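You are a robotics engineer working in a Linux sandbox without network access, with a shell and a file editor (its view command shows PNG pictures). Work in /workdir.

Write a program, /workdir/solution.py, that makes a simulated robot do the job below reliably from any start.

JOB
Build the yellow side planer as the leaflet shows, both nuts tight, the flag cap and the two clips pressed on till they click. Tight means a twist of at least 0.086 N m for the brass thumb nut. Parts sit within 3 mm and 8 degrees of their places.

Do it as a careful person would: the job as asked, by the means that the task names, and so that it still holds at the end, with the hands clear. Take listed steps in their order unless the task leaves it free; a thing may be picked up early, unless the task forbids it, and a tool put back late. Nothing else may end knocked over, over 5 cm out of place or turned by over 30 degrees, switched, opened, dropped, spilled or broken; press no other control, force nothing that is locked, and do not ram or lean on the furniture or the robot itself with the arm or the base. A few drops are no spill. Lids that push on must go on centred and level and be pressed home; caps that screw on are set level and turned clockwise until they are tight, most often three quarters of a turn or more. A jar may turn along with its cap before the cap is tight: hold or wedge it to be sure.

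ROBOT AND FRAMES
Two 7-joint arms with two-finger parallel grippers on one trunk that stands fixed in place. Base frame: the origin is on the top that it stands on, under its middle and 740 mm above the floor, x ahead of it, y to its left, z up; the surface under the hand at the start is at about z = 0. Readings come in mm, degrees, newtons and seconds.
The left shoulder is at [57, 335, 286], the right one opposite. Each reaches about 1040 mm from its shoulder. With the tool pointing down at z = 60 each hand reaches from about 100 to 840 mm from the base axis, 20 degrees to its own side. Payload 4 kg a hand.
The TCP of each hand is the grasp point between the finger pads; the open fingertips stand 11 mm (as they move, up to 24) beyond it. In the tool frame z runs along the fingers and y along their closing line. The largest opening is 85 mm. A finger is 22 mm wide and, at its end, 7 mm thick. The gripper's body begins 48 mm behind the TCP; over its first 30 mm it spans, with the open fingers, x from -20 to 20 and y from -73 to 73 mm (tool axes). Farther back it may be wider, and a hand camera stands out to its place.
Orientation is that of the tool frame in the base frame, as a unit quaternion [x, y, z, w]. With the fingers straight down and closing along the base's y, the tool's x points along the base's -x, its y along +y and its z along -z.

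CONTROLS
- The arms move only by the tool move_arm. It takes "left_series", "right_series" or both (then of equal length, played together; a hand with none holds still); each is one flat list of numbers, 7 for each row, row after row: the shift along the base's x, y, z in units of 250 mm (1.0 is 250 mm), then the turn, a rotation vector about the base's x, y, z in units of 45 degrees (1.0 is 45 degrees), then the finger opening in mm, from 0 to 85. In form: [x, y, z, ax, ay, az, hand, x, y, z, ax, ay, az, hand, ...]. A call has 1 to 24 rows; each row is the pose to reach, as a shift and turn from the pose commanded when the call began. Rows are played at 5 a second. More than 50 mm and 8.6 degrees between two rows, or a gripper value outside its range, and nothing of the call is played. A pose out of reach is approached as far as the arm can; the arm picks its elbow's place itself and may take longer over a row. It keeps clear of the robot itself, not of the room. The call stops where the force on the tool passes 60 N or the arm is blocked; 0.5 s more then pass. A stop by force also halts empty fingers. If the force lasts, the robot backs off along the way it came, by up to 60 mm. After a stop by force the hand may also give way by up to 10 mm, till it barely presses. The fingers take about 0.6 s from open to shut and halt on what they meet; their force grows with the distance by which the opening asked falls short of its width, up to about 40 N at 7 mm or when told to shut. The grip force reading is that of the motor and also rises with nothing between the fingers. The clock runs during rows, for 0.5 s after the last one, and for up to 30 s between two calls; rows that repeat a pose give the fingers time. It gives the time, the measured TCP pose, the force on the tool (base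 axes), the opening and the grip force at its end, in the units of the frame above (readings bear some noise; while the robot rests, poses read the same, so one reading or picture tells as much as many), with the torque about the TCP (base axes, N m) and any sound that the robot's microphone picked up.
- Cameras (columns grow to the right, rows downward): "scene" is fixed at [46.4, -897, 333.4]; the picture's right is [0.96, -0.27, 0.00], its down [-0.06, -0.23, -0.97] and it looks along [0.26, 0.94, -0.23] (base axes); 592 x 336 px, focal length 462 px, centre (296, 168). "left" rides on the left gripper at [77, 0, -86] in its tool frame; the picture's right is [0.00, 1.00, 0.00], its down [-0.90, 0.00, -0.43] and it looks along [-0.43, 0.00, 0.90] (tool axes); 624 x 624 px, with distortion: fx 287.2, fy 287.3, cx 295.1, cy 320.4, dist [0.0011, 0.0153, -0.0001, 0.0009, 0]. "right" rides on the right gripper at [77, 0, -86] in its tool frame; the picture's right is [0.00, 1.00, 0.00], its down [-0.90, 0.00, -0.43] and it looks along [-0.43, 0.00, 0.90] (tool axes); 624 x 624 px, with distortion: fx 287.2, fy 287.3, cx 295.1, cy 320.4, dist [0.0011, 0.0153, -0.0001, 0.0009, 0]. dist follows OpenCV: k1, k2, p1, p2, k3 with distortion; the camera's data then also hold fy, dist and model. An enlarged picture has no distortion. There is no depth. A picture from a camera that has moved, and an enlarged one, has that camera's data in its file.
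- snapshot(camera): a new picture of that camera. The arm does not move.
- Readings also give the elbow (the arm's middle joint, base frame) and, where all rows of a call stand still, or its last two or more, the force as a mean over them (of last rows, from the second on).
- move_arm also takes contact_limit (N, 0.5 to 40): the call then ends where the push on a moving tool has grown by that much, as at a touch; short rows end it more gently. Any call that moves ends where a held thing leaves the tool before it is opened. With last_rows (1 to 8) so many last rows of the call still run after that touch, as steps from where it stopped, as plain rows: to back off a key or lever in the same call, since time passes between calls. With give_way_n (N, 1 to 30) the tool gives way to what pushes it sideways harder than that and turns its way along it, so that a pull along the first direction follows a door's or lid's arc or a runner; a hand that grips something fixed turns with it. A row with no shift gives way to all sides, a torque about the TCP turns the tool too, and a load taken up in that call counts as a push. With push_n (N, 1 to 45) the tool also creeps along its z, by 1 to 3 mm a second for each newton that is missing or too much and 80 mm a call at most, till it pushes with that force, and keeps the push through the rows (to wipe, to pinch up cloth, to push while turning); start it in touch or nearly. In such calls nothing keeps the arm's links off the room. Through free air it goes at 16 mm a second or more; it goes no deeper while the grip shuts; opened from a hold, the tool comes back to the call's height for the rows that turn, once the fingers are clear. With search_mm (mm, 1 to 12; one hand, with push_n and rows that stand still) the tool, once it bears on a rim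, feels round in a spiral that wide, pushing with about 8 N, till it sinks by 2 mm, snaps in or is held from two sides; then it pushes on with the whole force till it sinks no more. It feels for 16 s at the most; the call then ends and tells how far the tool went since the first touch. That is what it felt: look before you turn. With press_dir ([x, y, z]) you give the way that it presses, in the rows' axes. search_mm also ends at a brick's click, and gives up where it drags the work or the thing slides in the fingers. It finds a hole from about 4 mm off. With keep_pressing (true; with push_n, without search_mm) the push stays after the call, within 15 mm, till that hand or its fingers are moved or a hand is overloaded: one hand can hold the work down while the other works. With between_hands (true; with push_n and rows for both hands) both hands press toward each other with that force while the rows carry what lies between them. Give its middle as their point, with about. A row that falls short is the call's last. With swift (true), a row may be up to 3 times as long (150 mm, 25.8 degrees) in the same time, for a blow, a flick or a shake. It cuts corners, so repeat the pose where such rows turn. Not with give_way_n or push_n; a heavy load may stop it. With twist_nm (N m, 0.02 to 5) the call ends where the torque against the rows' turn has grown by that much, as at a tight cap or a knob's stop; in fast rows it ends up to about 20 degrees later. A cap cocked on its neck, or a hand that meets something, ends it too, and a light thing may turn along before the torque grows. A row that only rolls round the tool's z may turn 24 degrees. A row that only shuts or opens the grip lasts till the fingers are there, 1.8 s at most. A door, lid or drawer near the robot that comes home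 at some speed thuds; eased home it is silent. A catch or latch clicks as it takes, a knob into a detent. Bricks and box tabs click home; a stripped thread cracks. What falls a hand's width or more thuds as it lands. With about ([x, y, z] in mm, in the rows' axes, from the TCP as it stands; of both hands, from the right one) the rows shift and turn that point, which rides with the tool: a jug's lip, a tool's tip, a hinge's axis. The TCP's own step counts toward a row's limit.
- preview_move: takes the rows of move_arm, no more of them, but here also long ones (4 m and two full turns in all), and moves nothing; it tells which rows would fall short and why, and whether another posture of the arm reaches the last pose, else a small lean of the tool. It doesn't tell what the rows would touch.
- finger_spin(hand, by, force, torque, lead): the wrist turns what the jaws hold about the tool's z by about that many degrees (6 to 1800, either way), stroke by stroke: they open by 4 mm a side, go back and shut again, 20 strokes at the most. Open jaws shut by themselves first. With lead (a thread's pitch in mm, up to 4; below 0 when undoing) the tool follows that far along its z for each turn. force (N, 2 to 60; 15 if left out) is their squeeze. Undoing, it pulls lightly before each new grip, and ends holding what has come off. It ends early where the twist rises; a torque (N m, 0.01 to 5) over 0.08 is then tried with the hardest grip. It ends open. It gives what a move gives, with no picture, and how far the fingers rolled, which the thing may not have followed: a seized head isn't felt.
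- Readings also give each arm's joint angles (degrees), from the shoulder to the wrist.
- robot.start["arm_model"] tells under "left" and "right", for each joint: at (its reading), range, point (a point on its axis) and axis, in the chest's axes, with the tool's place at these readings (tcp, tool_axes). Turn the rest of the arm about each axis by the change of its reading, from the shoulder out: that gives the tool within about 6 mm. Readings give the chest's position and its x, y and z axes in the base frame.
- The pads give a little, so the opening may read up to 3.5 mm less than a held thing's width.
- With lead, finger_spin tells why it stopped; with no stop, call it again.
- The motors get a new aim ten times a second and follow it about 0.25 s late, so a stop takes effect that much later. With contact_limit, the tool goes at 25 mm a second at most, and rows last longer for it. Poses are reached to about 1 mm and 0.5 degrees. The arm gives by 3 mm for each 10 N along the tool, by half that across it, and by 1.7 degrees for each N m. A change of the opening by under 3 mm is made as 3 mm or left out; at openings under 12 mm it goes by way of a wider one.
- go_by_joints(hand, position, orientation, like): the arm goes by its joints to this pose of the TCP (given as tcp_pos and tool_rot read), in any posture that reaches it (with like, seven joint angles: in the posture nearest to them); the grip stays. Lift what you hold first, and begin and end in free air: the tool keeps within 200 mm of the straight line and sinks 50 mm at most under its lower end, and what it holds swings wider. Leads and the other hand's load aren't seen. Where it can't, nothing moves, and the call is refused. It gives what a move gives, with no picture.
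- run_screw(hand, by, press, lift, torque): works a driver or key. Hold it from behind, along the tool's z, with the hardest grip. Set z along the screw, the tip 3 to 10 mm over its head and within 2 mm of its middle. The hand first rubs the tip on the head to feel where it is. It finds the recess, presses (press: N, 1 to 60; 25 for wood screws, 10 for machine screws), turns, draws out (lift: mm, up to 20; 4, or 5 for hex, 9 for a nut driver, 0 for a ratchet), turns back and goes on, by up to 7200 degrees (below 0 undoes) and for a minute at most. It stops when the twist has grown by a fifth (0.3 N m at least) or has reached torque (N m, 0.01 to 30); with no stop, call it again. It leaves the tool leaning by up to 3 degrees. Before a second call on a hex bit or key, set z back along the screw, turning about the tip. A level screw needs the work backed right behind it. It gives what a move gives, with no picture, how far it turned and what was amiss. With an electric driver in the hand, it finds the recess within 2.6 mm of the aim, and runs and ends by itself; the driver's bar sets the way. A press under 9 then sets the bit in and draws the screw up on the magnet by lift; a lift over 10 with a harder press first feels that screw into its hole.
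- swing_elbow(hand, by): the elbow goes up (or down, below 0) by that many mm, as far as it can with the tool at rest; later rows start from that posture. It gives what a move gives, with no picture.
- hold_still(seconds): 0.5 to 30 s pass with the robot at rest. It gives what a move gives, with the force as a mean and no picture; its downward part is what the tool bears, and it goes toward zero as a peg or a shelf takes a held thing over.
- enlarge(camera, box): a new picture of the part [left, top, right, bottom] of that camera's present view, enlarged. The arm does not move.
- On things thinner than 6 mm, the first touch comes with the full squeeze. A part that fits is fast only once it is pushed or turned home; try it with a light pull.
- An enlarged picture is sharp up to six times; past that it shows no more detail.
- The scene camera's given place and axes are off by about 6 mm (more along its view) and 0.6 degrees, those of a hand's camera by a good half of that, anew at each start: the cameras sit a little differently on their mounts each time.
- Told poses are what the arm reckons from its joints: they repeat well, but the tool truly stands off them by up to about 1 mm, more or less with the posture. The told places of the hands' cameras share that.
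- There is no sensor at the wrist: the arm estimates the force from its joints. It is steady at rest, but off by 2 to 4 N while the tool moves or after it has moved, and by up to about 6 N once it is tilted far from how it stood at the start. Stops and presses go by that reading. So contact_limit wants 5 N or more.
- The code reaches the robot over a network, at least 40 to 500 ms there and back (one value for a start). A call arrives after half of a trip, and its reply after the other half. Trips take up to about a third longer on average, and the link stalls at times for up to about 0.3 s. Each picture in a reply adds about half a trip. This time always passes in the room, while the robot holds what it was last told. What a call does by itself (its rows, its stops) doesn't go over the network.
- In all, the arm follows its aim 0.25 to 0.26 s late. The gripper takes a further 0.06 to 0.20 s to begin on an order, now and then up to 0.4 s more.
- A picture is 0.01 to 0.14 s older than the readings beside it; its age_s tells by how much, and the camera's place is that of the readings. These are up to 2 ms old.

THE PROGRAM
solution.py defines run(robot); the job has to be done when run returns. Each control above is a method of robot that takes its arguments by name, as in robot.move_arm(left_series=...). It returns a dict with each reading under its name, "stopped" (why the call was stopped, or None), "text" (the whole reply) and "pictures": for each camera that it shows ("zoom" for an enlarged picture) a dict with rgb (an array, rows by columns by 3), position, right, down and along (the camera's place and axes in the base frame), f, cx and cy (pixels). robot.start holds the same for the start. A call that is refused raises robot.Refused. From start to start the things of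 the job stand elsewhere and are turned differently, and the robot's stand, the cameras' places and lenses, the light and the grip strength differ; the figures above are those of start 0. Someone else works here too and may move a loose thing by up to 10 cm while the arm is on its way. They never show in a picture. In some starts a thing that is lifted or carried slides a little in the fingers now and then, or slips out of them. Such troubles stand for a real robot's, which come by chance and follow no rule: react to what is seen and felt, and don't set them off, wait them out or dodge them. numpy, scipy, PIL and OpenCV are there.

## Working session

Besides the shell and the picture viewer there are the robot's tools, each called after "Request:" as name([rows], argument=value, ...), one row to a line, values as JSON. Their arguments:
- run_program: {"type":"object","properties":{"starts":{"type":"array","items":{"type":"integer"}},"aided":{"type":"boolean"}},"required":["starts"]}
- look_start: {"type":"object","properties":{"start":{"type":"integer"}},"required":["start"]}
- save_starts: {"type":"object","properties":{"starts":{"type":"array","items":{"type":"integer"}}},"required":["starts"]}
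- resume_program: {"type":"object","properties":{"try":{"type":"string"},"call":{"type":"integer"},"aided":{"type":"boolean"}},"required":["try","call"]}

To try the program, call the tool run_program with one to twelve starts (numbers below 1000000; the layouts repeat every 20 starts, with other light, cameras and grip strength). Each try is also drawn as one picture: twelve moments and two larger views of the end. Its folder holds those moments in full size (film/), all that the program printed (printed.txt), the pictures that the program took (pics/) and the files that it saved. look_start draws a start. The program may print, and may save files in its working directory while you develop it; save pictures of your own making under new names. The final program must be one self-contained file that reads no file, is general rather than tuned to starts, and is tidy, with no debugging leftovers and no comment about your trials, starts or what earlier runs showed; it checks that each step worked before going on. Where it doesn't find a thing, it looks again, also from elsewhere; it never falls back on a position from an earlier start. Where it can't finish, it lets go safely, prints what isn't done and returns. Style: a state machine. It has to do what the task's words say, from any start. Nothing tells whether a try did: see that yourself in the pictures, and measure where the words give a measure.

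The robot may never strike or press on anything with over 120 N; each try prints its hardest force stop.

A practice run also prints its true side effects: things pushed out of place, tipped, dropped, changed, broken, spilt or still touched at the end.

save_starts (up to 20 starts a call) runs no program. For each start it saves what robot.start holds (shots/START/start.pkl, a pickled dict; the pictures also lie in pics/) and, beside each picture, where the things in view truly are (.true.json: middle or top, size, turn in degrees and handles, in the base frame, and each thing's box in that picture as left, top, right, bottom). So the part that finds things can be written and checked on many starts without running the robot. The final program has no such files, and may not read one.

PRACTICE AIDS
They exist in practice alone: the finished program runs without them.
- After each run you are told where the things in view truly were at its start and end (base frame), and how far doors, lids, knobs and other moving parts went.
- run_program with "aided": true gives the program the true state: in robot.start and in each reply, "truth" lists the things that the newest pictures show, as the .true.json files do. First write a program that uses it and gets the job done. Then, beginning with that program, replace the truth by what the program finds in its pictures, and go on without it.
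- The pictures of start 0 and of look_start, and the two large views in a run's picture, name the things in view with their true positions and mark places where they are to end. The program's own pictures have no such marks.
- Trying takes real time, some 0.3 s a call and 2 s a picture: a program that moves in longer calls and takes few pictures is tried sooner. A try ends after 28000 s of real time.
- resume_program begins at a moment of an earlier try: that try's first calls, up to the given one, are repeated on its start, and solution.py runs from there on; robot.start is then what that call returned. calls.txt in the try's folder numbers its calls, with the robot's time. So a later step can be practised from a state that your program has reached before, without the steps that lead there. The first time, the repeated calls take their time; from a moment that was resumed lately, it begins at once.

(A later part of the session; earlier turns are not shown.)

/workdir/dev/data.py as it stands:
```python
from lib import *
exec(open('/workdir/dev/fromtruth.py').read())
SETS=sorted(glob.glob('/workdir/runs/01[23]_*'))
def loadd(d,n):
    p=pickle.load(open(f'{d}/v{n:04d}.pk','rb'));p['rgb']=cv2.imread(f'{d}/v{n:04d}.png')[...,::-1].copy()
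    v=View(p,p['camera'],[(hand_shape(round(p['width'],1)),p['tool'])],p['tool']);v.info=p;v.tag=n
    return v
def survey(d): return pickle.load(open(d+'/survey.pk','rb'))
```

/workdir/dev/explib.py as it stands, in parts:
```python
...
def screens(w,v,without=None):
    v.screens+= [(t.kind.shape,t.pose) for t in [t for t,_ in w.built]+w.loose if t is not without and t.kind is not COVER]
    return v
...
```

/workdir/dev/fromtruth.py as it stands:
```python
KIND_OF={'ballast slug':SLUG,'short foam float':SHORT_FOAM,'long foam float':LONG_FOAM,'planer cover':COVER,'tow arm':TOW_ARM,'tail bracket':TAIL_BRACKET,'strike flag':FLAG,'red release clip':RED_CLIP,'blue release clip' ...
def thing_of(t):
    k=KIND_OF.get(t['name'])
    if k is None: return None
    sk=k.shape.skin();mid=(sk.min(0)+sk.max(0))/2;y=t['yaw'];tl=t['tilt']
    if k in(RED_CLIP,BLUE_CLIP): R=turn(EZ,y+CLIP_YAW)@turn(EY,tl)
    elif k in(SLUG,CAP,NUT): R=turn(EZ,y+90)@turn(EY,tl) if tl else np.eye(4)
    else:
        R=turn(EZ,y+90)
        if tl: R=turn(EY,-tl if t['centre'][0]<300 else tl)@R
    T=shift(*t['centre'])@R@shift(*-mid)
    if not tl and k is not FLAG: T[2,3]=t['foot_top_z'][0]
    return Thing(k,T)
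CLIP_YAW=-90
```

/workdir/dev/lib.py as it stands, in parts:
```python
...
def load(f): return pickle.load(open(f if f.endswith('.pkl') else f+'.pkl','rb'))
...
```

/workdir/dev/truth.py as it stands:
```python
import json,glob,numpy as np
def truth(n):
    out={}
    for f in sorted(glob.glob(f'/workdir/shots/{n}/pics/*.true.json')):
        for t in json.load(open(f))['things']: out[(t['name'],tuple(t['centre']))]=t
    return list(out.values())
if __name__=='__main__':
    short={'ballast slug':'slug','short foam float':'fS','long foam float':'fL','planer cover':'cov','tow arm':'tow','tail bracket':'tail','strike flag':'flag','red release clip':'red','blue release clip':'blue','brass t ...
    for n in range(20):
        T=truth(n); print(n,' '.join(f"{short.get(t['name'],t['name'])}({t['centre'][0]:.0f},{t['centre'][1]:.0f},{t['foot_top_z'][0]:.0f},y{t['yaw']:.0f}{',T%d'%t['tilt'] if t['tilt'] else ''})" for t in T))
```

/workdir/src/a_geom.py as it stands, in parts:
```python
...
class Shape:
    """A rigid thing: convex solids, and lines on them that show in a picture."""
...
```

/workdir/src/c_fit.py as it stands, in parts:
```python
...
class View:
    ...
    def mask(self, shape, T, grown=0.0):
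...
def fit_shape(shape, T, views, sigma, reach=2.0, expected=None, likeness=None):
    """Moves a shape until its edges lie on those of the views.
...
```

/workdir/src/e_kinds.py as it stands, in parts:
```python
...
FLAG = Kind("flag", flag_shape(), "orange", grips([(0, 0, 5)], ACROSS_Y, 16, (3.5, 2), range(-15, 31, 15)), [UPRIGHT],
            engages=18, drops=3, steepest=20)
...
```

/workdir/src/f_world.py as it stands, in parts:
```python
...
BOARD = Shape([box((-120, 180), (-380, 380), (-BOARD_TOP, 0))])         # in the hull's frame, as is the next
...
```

View /workdir/v/a.png

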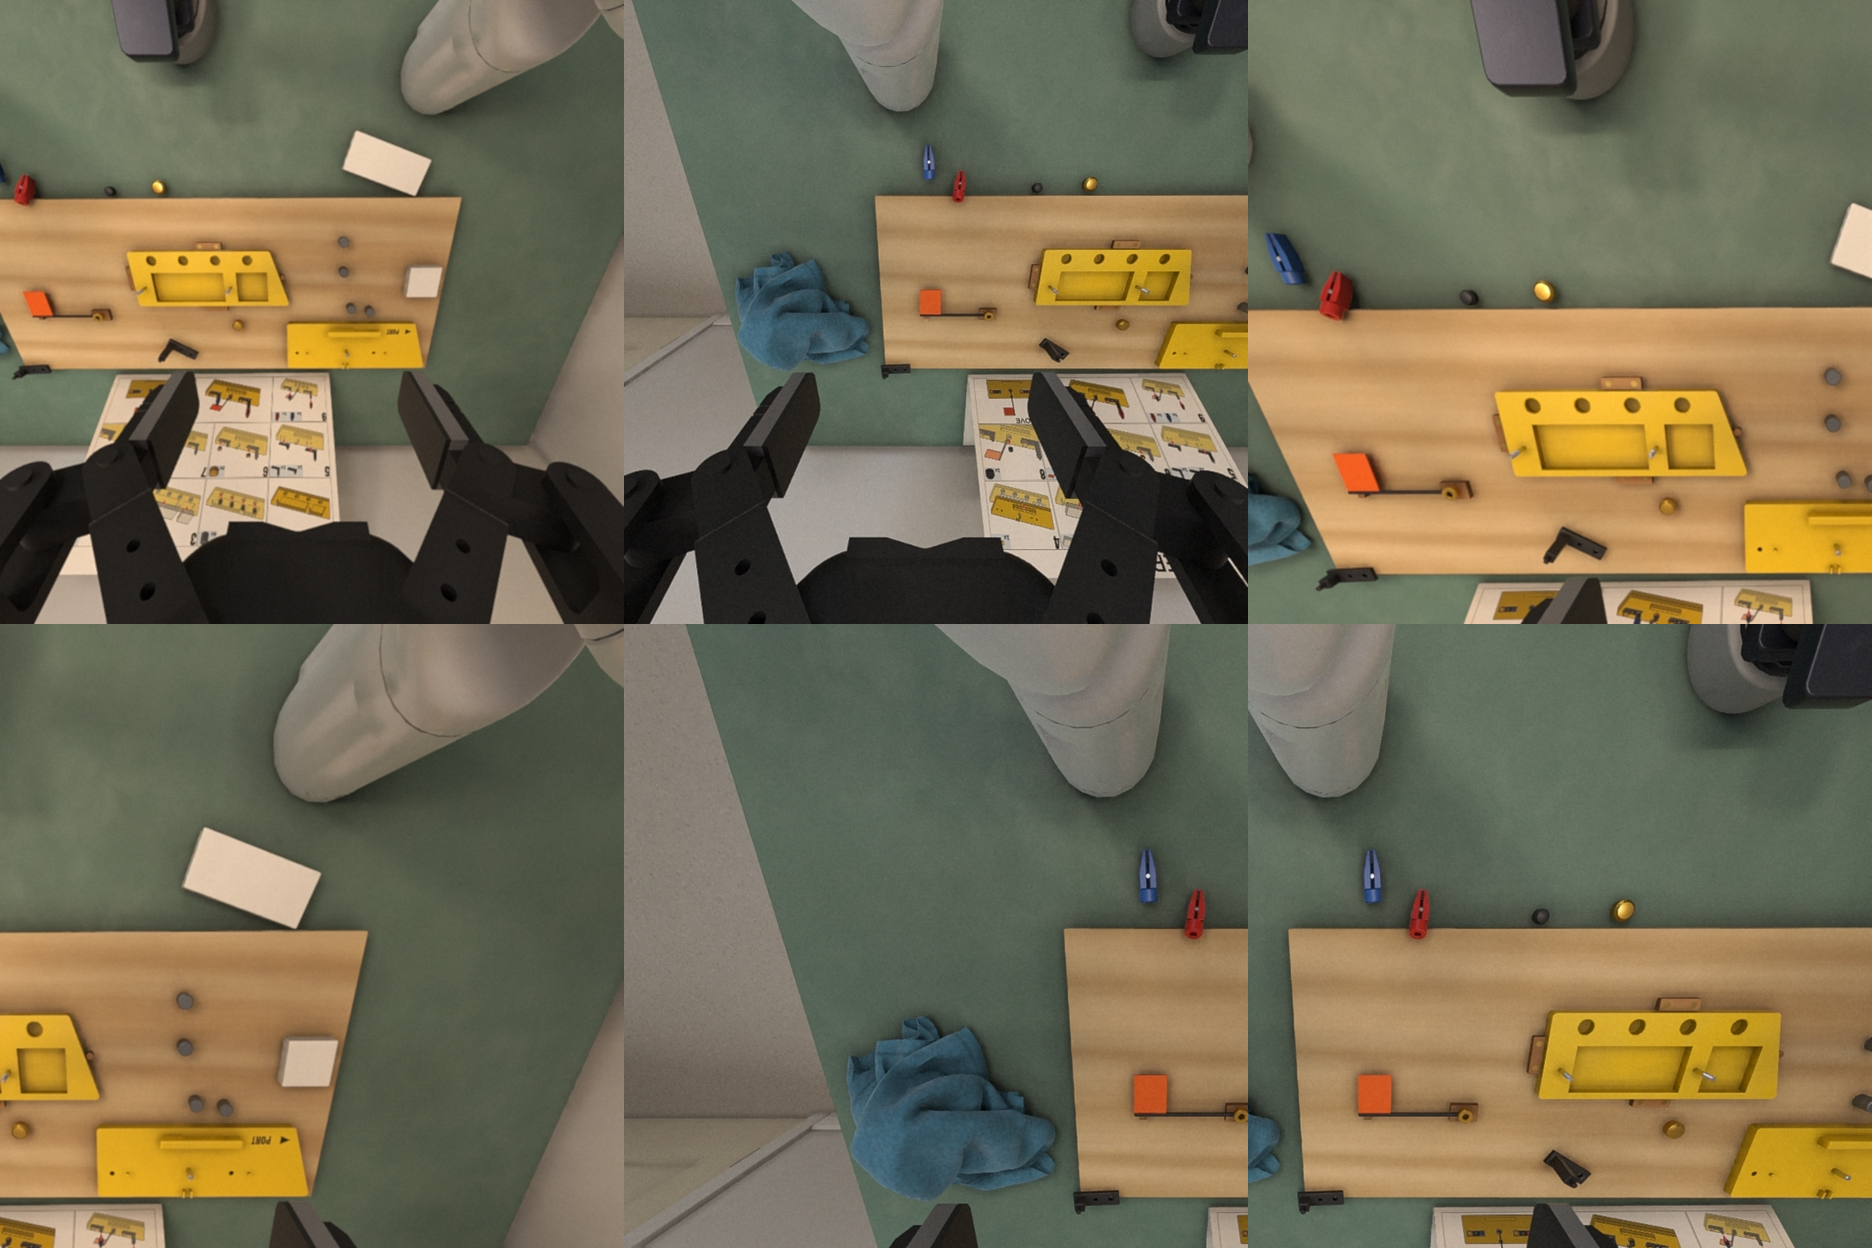

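```bash
cd /workdir && cat > dev/t_col2.py <<'E'
from data import *
import collections
S=collections.defaultdict(list)
def tones(rgb):
    c=np.log(cv2.GaussianBlur(rgb.astype(np.float32),(0,0),1.2)+4.);return np.dstack([c.mean(-1),c[...,0]-c[...,1],c[...,2]-c[...,1]])
def woodtone(v):
    t=tones(v.rgb).reshape(-1,3);m=(abs(t[:,1]-.275)<.175)&(abs(t[:,2]+.4)<.15);return np.median(t[m],0)
rng=np.random.default_rng(0)
for d in SETS:
    s=survey(d);H=s['hull'];th={k:thing_of(t) for k,t in enumerate(s['truth']) if 'yaw' in t};th={k:t for k,t in th.items() if t}
    W={a:woodtone(loadd(d,s['idx']['full',a])) for a in('left','right')};print(d[-2:],W)
    for k,t in th.items():
        if ('zoom',k) not in s['idx']: continue
        v=loadd(d,s['idx']['zoom',k]);T=t.pose
        tn=tones(v.rgb)-W[v.info['arm']]
        r=fit_shape(t.kind.shape,T,[v],[2,2,.5,1,1,3],3);T=r.pose
        sh=t.kind.shape if t.kind is not FLAG else Shape(FLAG.shape.solids[2:])
        m=cv2.erode(v.mask(sh,T).astype('u1'),np.ones((7,7)))>0
        if m.sum()>100: S[t.kind.colour].append(tn[m][rng.integers(m.sum(),size=500)])
        free=~v.mask(*v.screens[0],3)
        for o in th.values(): free&=~v.mask(o.kind.shape,o.pose if o is not t else T,1.5 if o is t else 5)
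        b=v.mask(BOARD,H)
        near=v.mask(t.kind.shape,T,10)
        for name,mm in(('wood',cv2.erode(b.astype('u1'),np.ones((15,15)))>0),('mat',cv2.dilate(b.astype('u1'),np.ones((15,15)))==0)):
            mm=mm&free&near
            if mm.sum()>500: S[name].append(tn[mm][rng.integers(mm.sum(),size=500)])
import matplotlib
E
sed -i '$d' dev/t_col2.py; cat >> dev/t_col2.py <<'E'
for k,x in S.items():
    x=np.vstack(x);print(k,len(x)//500,'\n',np.percentile(x,[2,16,50,84,98],axis=0).T)
E
python3 dev/t_col2.py
```

```text
21 {'left': array([ 4.94,  0.26, -0.41], dtype=float32), 'right': array([ 4.88,  0.21, -0.36], dtype=float32)}
24 {'left': array([ 5.12,  0.22, -0.36], dtype=float32), 'right': array([ 5.16,  0.32, -0.42], dtype=float32)}
23 {'left': array([ 4.87,  0.18, -0.35], dtype=float32), 'right': array([ 4.89,  0.23, -0.37], dtype=float32)}
25 {'left': array([ 4.9 ,  0.2 , -0.37], dtype=float32), 'right': array([ 5.05,  0.23, -0.38], dtype=float32)}
30 {'left': array([ 5.12,  0.25, -0.38], dtype=float32), 'right': array([ 4.95,  0.26, -0.39], dtype=float32)}
32 {'left': array([ 4.66,  0.26, -0.38], dtype=float32), 'right': array([ 4.79,  0.25, -0.4 ], dtype=float32)}
35 {'left': array([ 4.86,  0.21, -0.38], dtype=float32), 'right': array([ 4.81,  0.26, -0.4 ], dtype=float32)}
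36 {'left': array([ 4.93,  0.25, -0.39], dtype=float32), 'right': array([ 5.03,  0.2 , -0.38], dtype=float32)}
grey 32 
 [[-0.95 -0.68 -0.44 -0.23 -0.07]
 [-0.32 -0.19 -0.17 -0.13 -0.02]
 [ 0.06  0.21  0.31  0.33  0.34]]
wood 100 
 [[-0.44 -0.26 -0.09  0.05  0.18]
 [-0.03 -0.01  0.01  0.03  0.05]
 [-0.06 -0.03 -0.    0.03  0.05]]
white 16 
 [[-0.1   0.32  0.39  0.49  0.53]
 [-0.25 -0.16 -0.15 -0.14 -0.1 ]
 [ 0.21  0.26  0.27  0.28  0.3 ]]
mat 61 
 [[-0.92 -0.61 -0.44 -0.3  -0.11]
 [-0.37 -0.34 -0.31 -0.29 -0.12]
 [ 0.16  0.18  0.2   0.21  0.25]]
yellow 8 
 [[-0.9  -0.4  -0.27 -0.19 -0.08]
 [-0.09 -0.    0.01  0.03  0.09]
 [-1.6  -1.27 -1.18 -1.08 -0.85]]
black 24 
 [[-1.55 -1.22 -0.99 -0.79 -0.53]
 [-0.22 -0.16 -0.13 -0.06  0.01]
 [ 0.06  0.18  0.29  0.32  0.34]]
orange 8 
 [[-0.77 -0.46 -0.41 -0.35 -0.32]
 [ 0.35  0.58  0.64  0.66  0.67]
 [-0.62 -0.58 -0.5  -0.45 -0.12]]
red 8 
 [[-1.7  -1.01 -0.64 -0.26 -0.08]
 [-0.12  0.47  0.84  1.07  1.26]
 [-0.08  0.09  0.22  0.26  0.31]]
blue 8 
 [[-1.46 -0.77 -0.37 -0.13  0.14]
 [-0.76 -0.63 -0.46 -0.3  -0.01]
 [ 0.04  0.52  0.75  0.85  0.91]]
brass 16 
 [[-0.9  -0.7  -0.42  0.06  0.51]
 [-0.25 -0.04  0.08  0.18  0.25]
 [-1.   -0.74 -0.59 -0.43  0.21]]
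```

```bash
cd /workdir && python3 - <<'E'
import json,glob
for n in (0,1,2,7,16,17):
    for f in sorted(glob.glob(f'shots/{n}/pics/*.true.json'))[:3]:
        for t in json.load(open(f))['things']:
            if 'yaw' not in t or 'shirt' in t['name'].lower(): print(n,{k:v for k,v in t.items()})
E
python3 - <<'E'
import sys;sys.path.insert(0,'/workdir/dev')
from truth import truth
short={'ballast slug':'slug','short foam float':'fS','long foam float':'fL','planer cover':'cov','tow arm':'tow','tail bracket':'tail','strike flag':'flag','red release clip':'red','blue release clip':'blue','brass thumb nut':'nut','flag cap':'cap','planer hull':'hull','planer leaflet':'leaf'}
for n in range(16,20):
    T=[t for t in truth(n) if 'yaw' in t]; print(n,' '.join(f"{short.get(t['name'],t['name'])}({t['centre'][0]:.0f},{t['centre'][1]:.0f},{t['foot_top_z'][0]:.0f},y{t['yaw']:.0f}{',T%d'%t['tilt'] if t['tilt'] else ''})" for t in T))
E
```

```text
16 {'name': 'blue fishing t-shirt', 'centre': [355.0, -659.0, 35.0], 'corners': [[255.0, -631.0, 6.0], [292.0, -761.0, 7.0], [440.0, -697.0, 10.0], [423.0, -550.0, 4.0]], 'top_z': 128.0, 'own_corners': [[360.0, -578.0, 2.0], [378.0, -654.0, 1.0], [257.0, -675.0, 1.0], [428.0, -598.0, 3.0]], 'lies_open': 0.17, 'neck': [303.0, -751.0, 2.0]}
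16 {'name': 'blue fishing t-shirt', 'centre': [355.0, -659.0, 35.0], 'corners': [[255.0, -631.0, 6.0], [292.0, -761.0, 7.0], [440.0, -697.0, 10.0], [423.0, -550.0, 4.0]], 'top_z': 128.0, 'own_corners': [[360.0, -578.0, 2.0], [378.0, -654.0, 1.0], [257.0, -675.0, 1.0], [428.0, -598.0, 3.0]], 'lies_open': 0.17, 'neck': [303.0, -751.0, 2.0], 'box': [-58, -33, 154, 203]}
16 {'name': 'blue fishing t-shirt', 'centre': [355.0, -659.0, 35.0], 'corners': [[255.0, -631.0, 6.0], [292.0, -761.0, 7.0], [440.0, -697.0, 10.0], [423.0, -550.0, 4.0]], 'top_z': 128.0, 'own_corners': [[360.0, -578.0, 2.0], [378.0, -654.0, 1.0], [257.0, -675.0, 1.0], [428.0, -598.0, 3.0]], 'lies_open': 0.17, 'neck': [303.0, -751.0, 2.0], 'box': [543, 225, 592, 314]}
16 slug(168,35,18,y159) slug(334,193,18,y-134) slug(111,60,0,y175) fS(137,126,-1,y175,T25) fL(249,178,18,y124) cov(405,105,18,y-90) tow(434,-148,18,y25) tail(305,-518,18,y-17) flag(327,-394,26,y-180) blue(233,-517,17,y-123,T90) nut(393,-85,18,y159) nut(252,-396,18,y19) leaf(577,-128,0,y-89) planer project board(310,-140,0,y-90) hull(280,-140,18,y-90)
17 slug(177,205,18,y-142) slug(152,287,0,y-176) slug(250,300,18,y169) slug(213,247,18,y-13) fS(122,142,0,y-113) fL(279,212,18,y81) cov(405,205,18,y-90) tow(386,-53,18,y-19) tail(445,-286,18,y-84) flag(327,-294,26,y-180) red(128,-269,-1,y40,T91) blue(223,-353,17,y-139,T91) nut(442,10,18,y22) nut(251,-197,18,y85) leaf(575,-40,0,y-90) planer project board(310,-40,0,y-90)
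18 slug(150,180,0,y-1) slug(217,239,18,y-15) slug(283,218,18,y75) slug(228,196,18,y76) fS(335,300,18,y-90) fL(335,180,18,y-90) cov(455,205,18,y-90) tow(462,-231,18,y76) tail(388,-409,18,y-12) flag(376,-294,26,y-180) red(254,-143,17,y85,T91) blue(235,-326,17,y-45,T91) nut(426,-114,18,y113) nut(273,-190,18,y-21) cap(200,-131,0,y-98) leaf(630,-59,0,y-88)
19 slug(265,272,18,y165) slug(385,152,18,y-79) slug(212,236,18,y-95) slug(150,172,0,y117) fS(342,294,18,y-128) fL(335,180,18,y-90) cov(455,205,18,y-90) tow(456,-219,18,y156) tail(467,-351,18,y54) flag(376,-294,26,y-180) red(218,-307,17,y-29,T91) blue(223,-386,17,y46,T91) nut(398,35,18,y-92) nut(184,-133,0,y137) cap(157,-201,0,y-60) leaf(628,-52,0,y-89)
```

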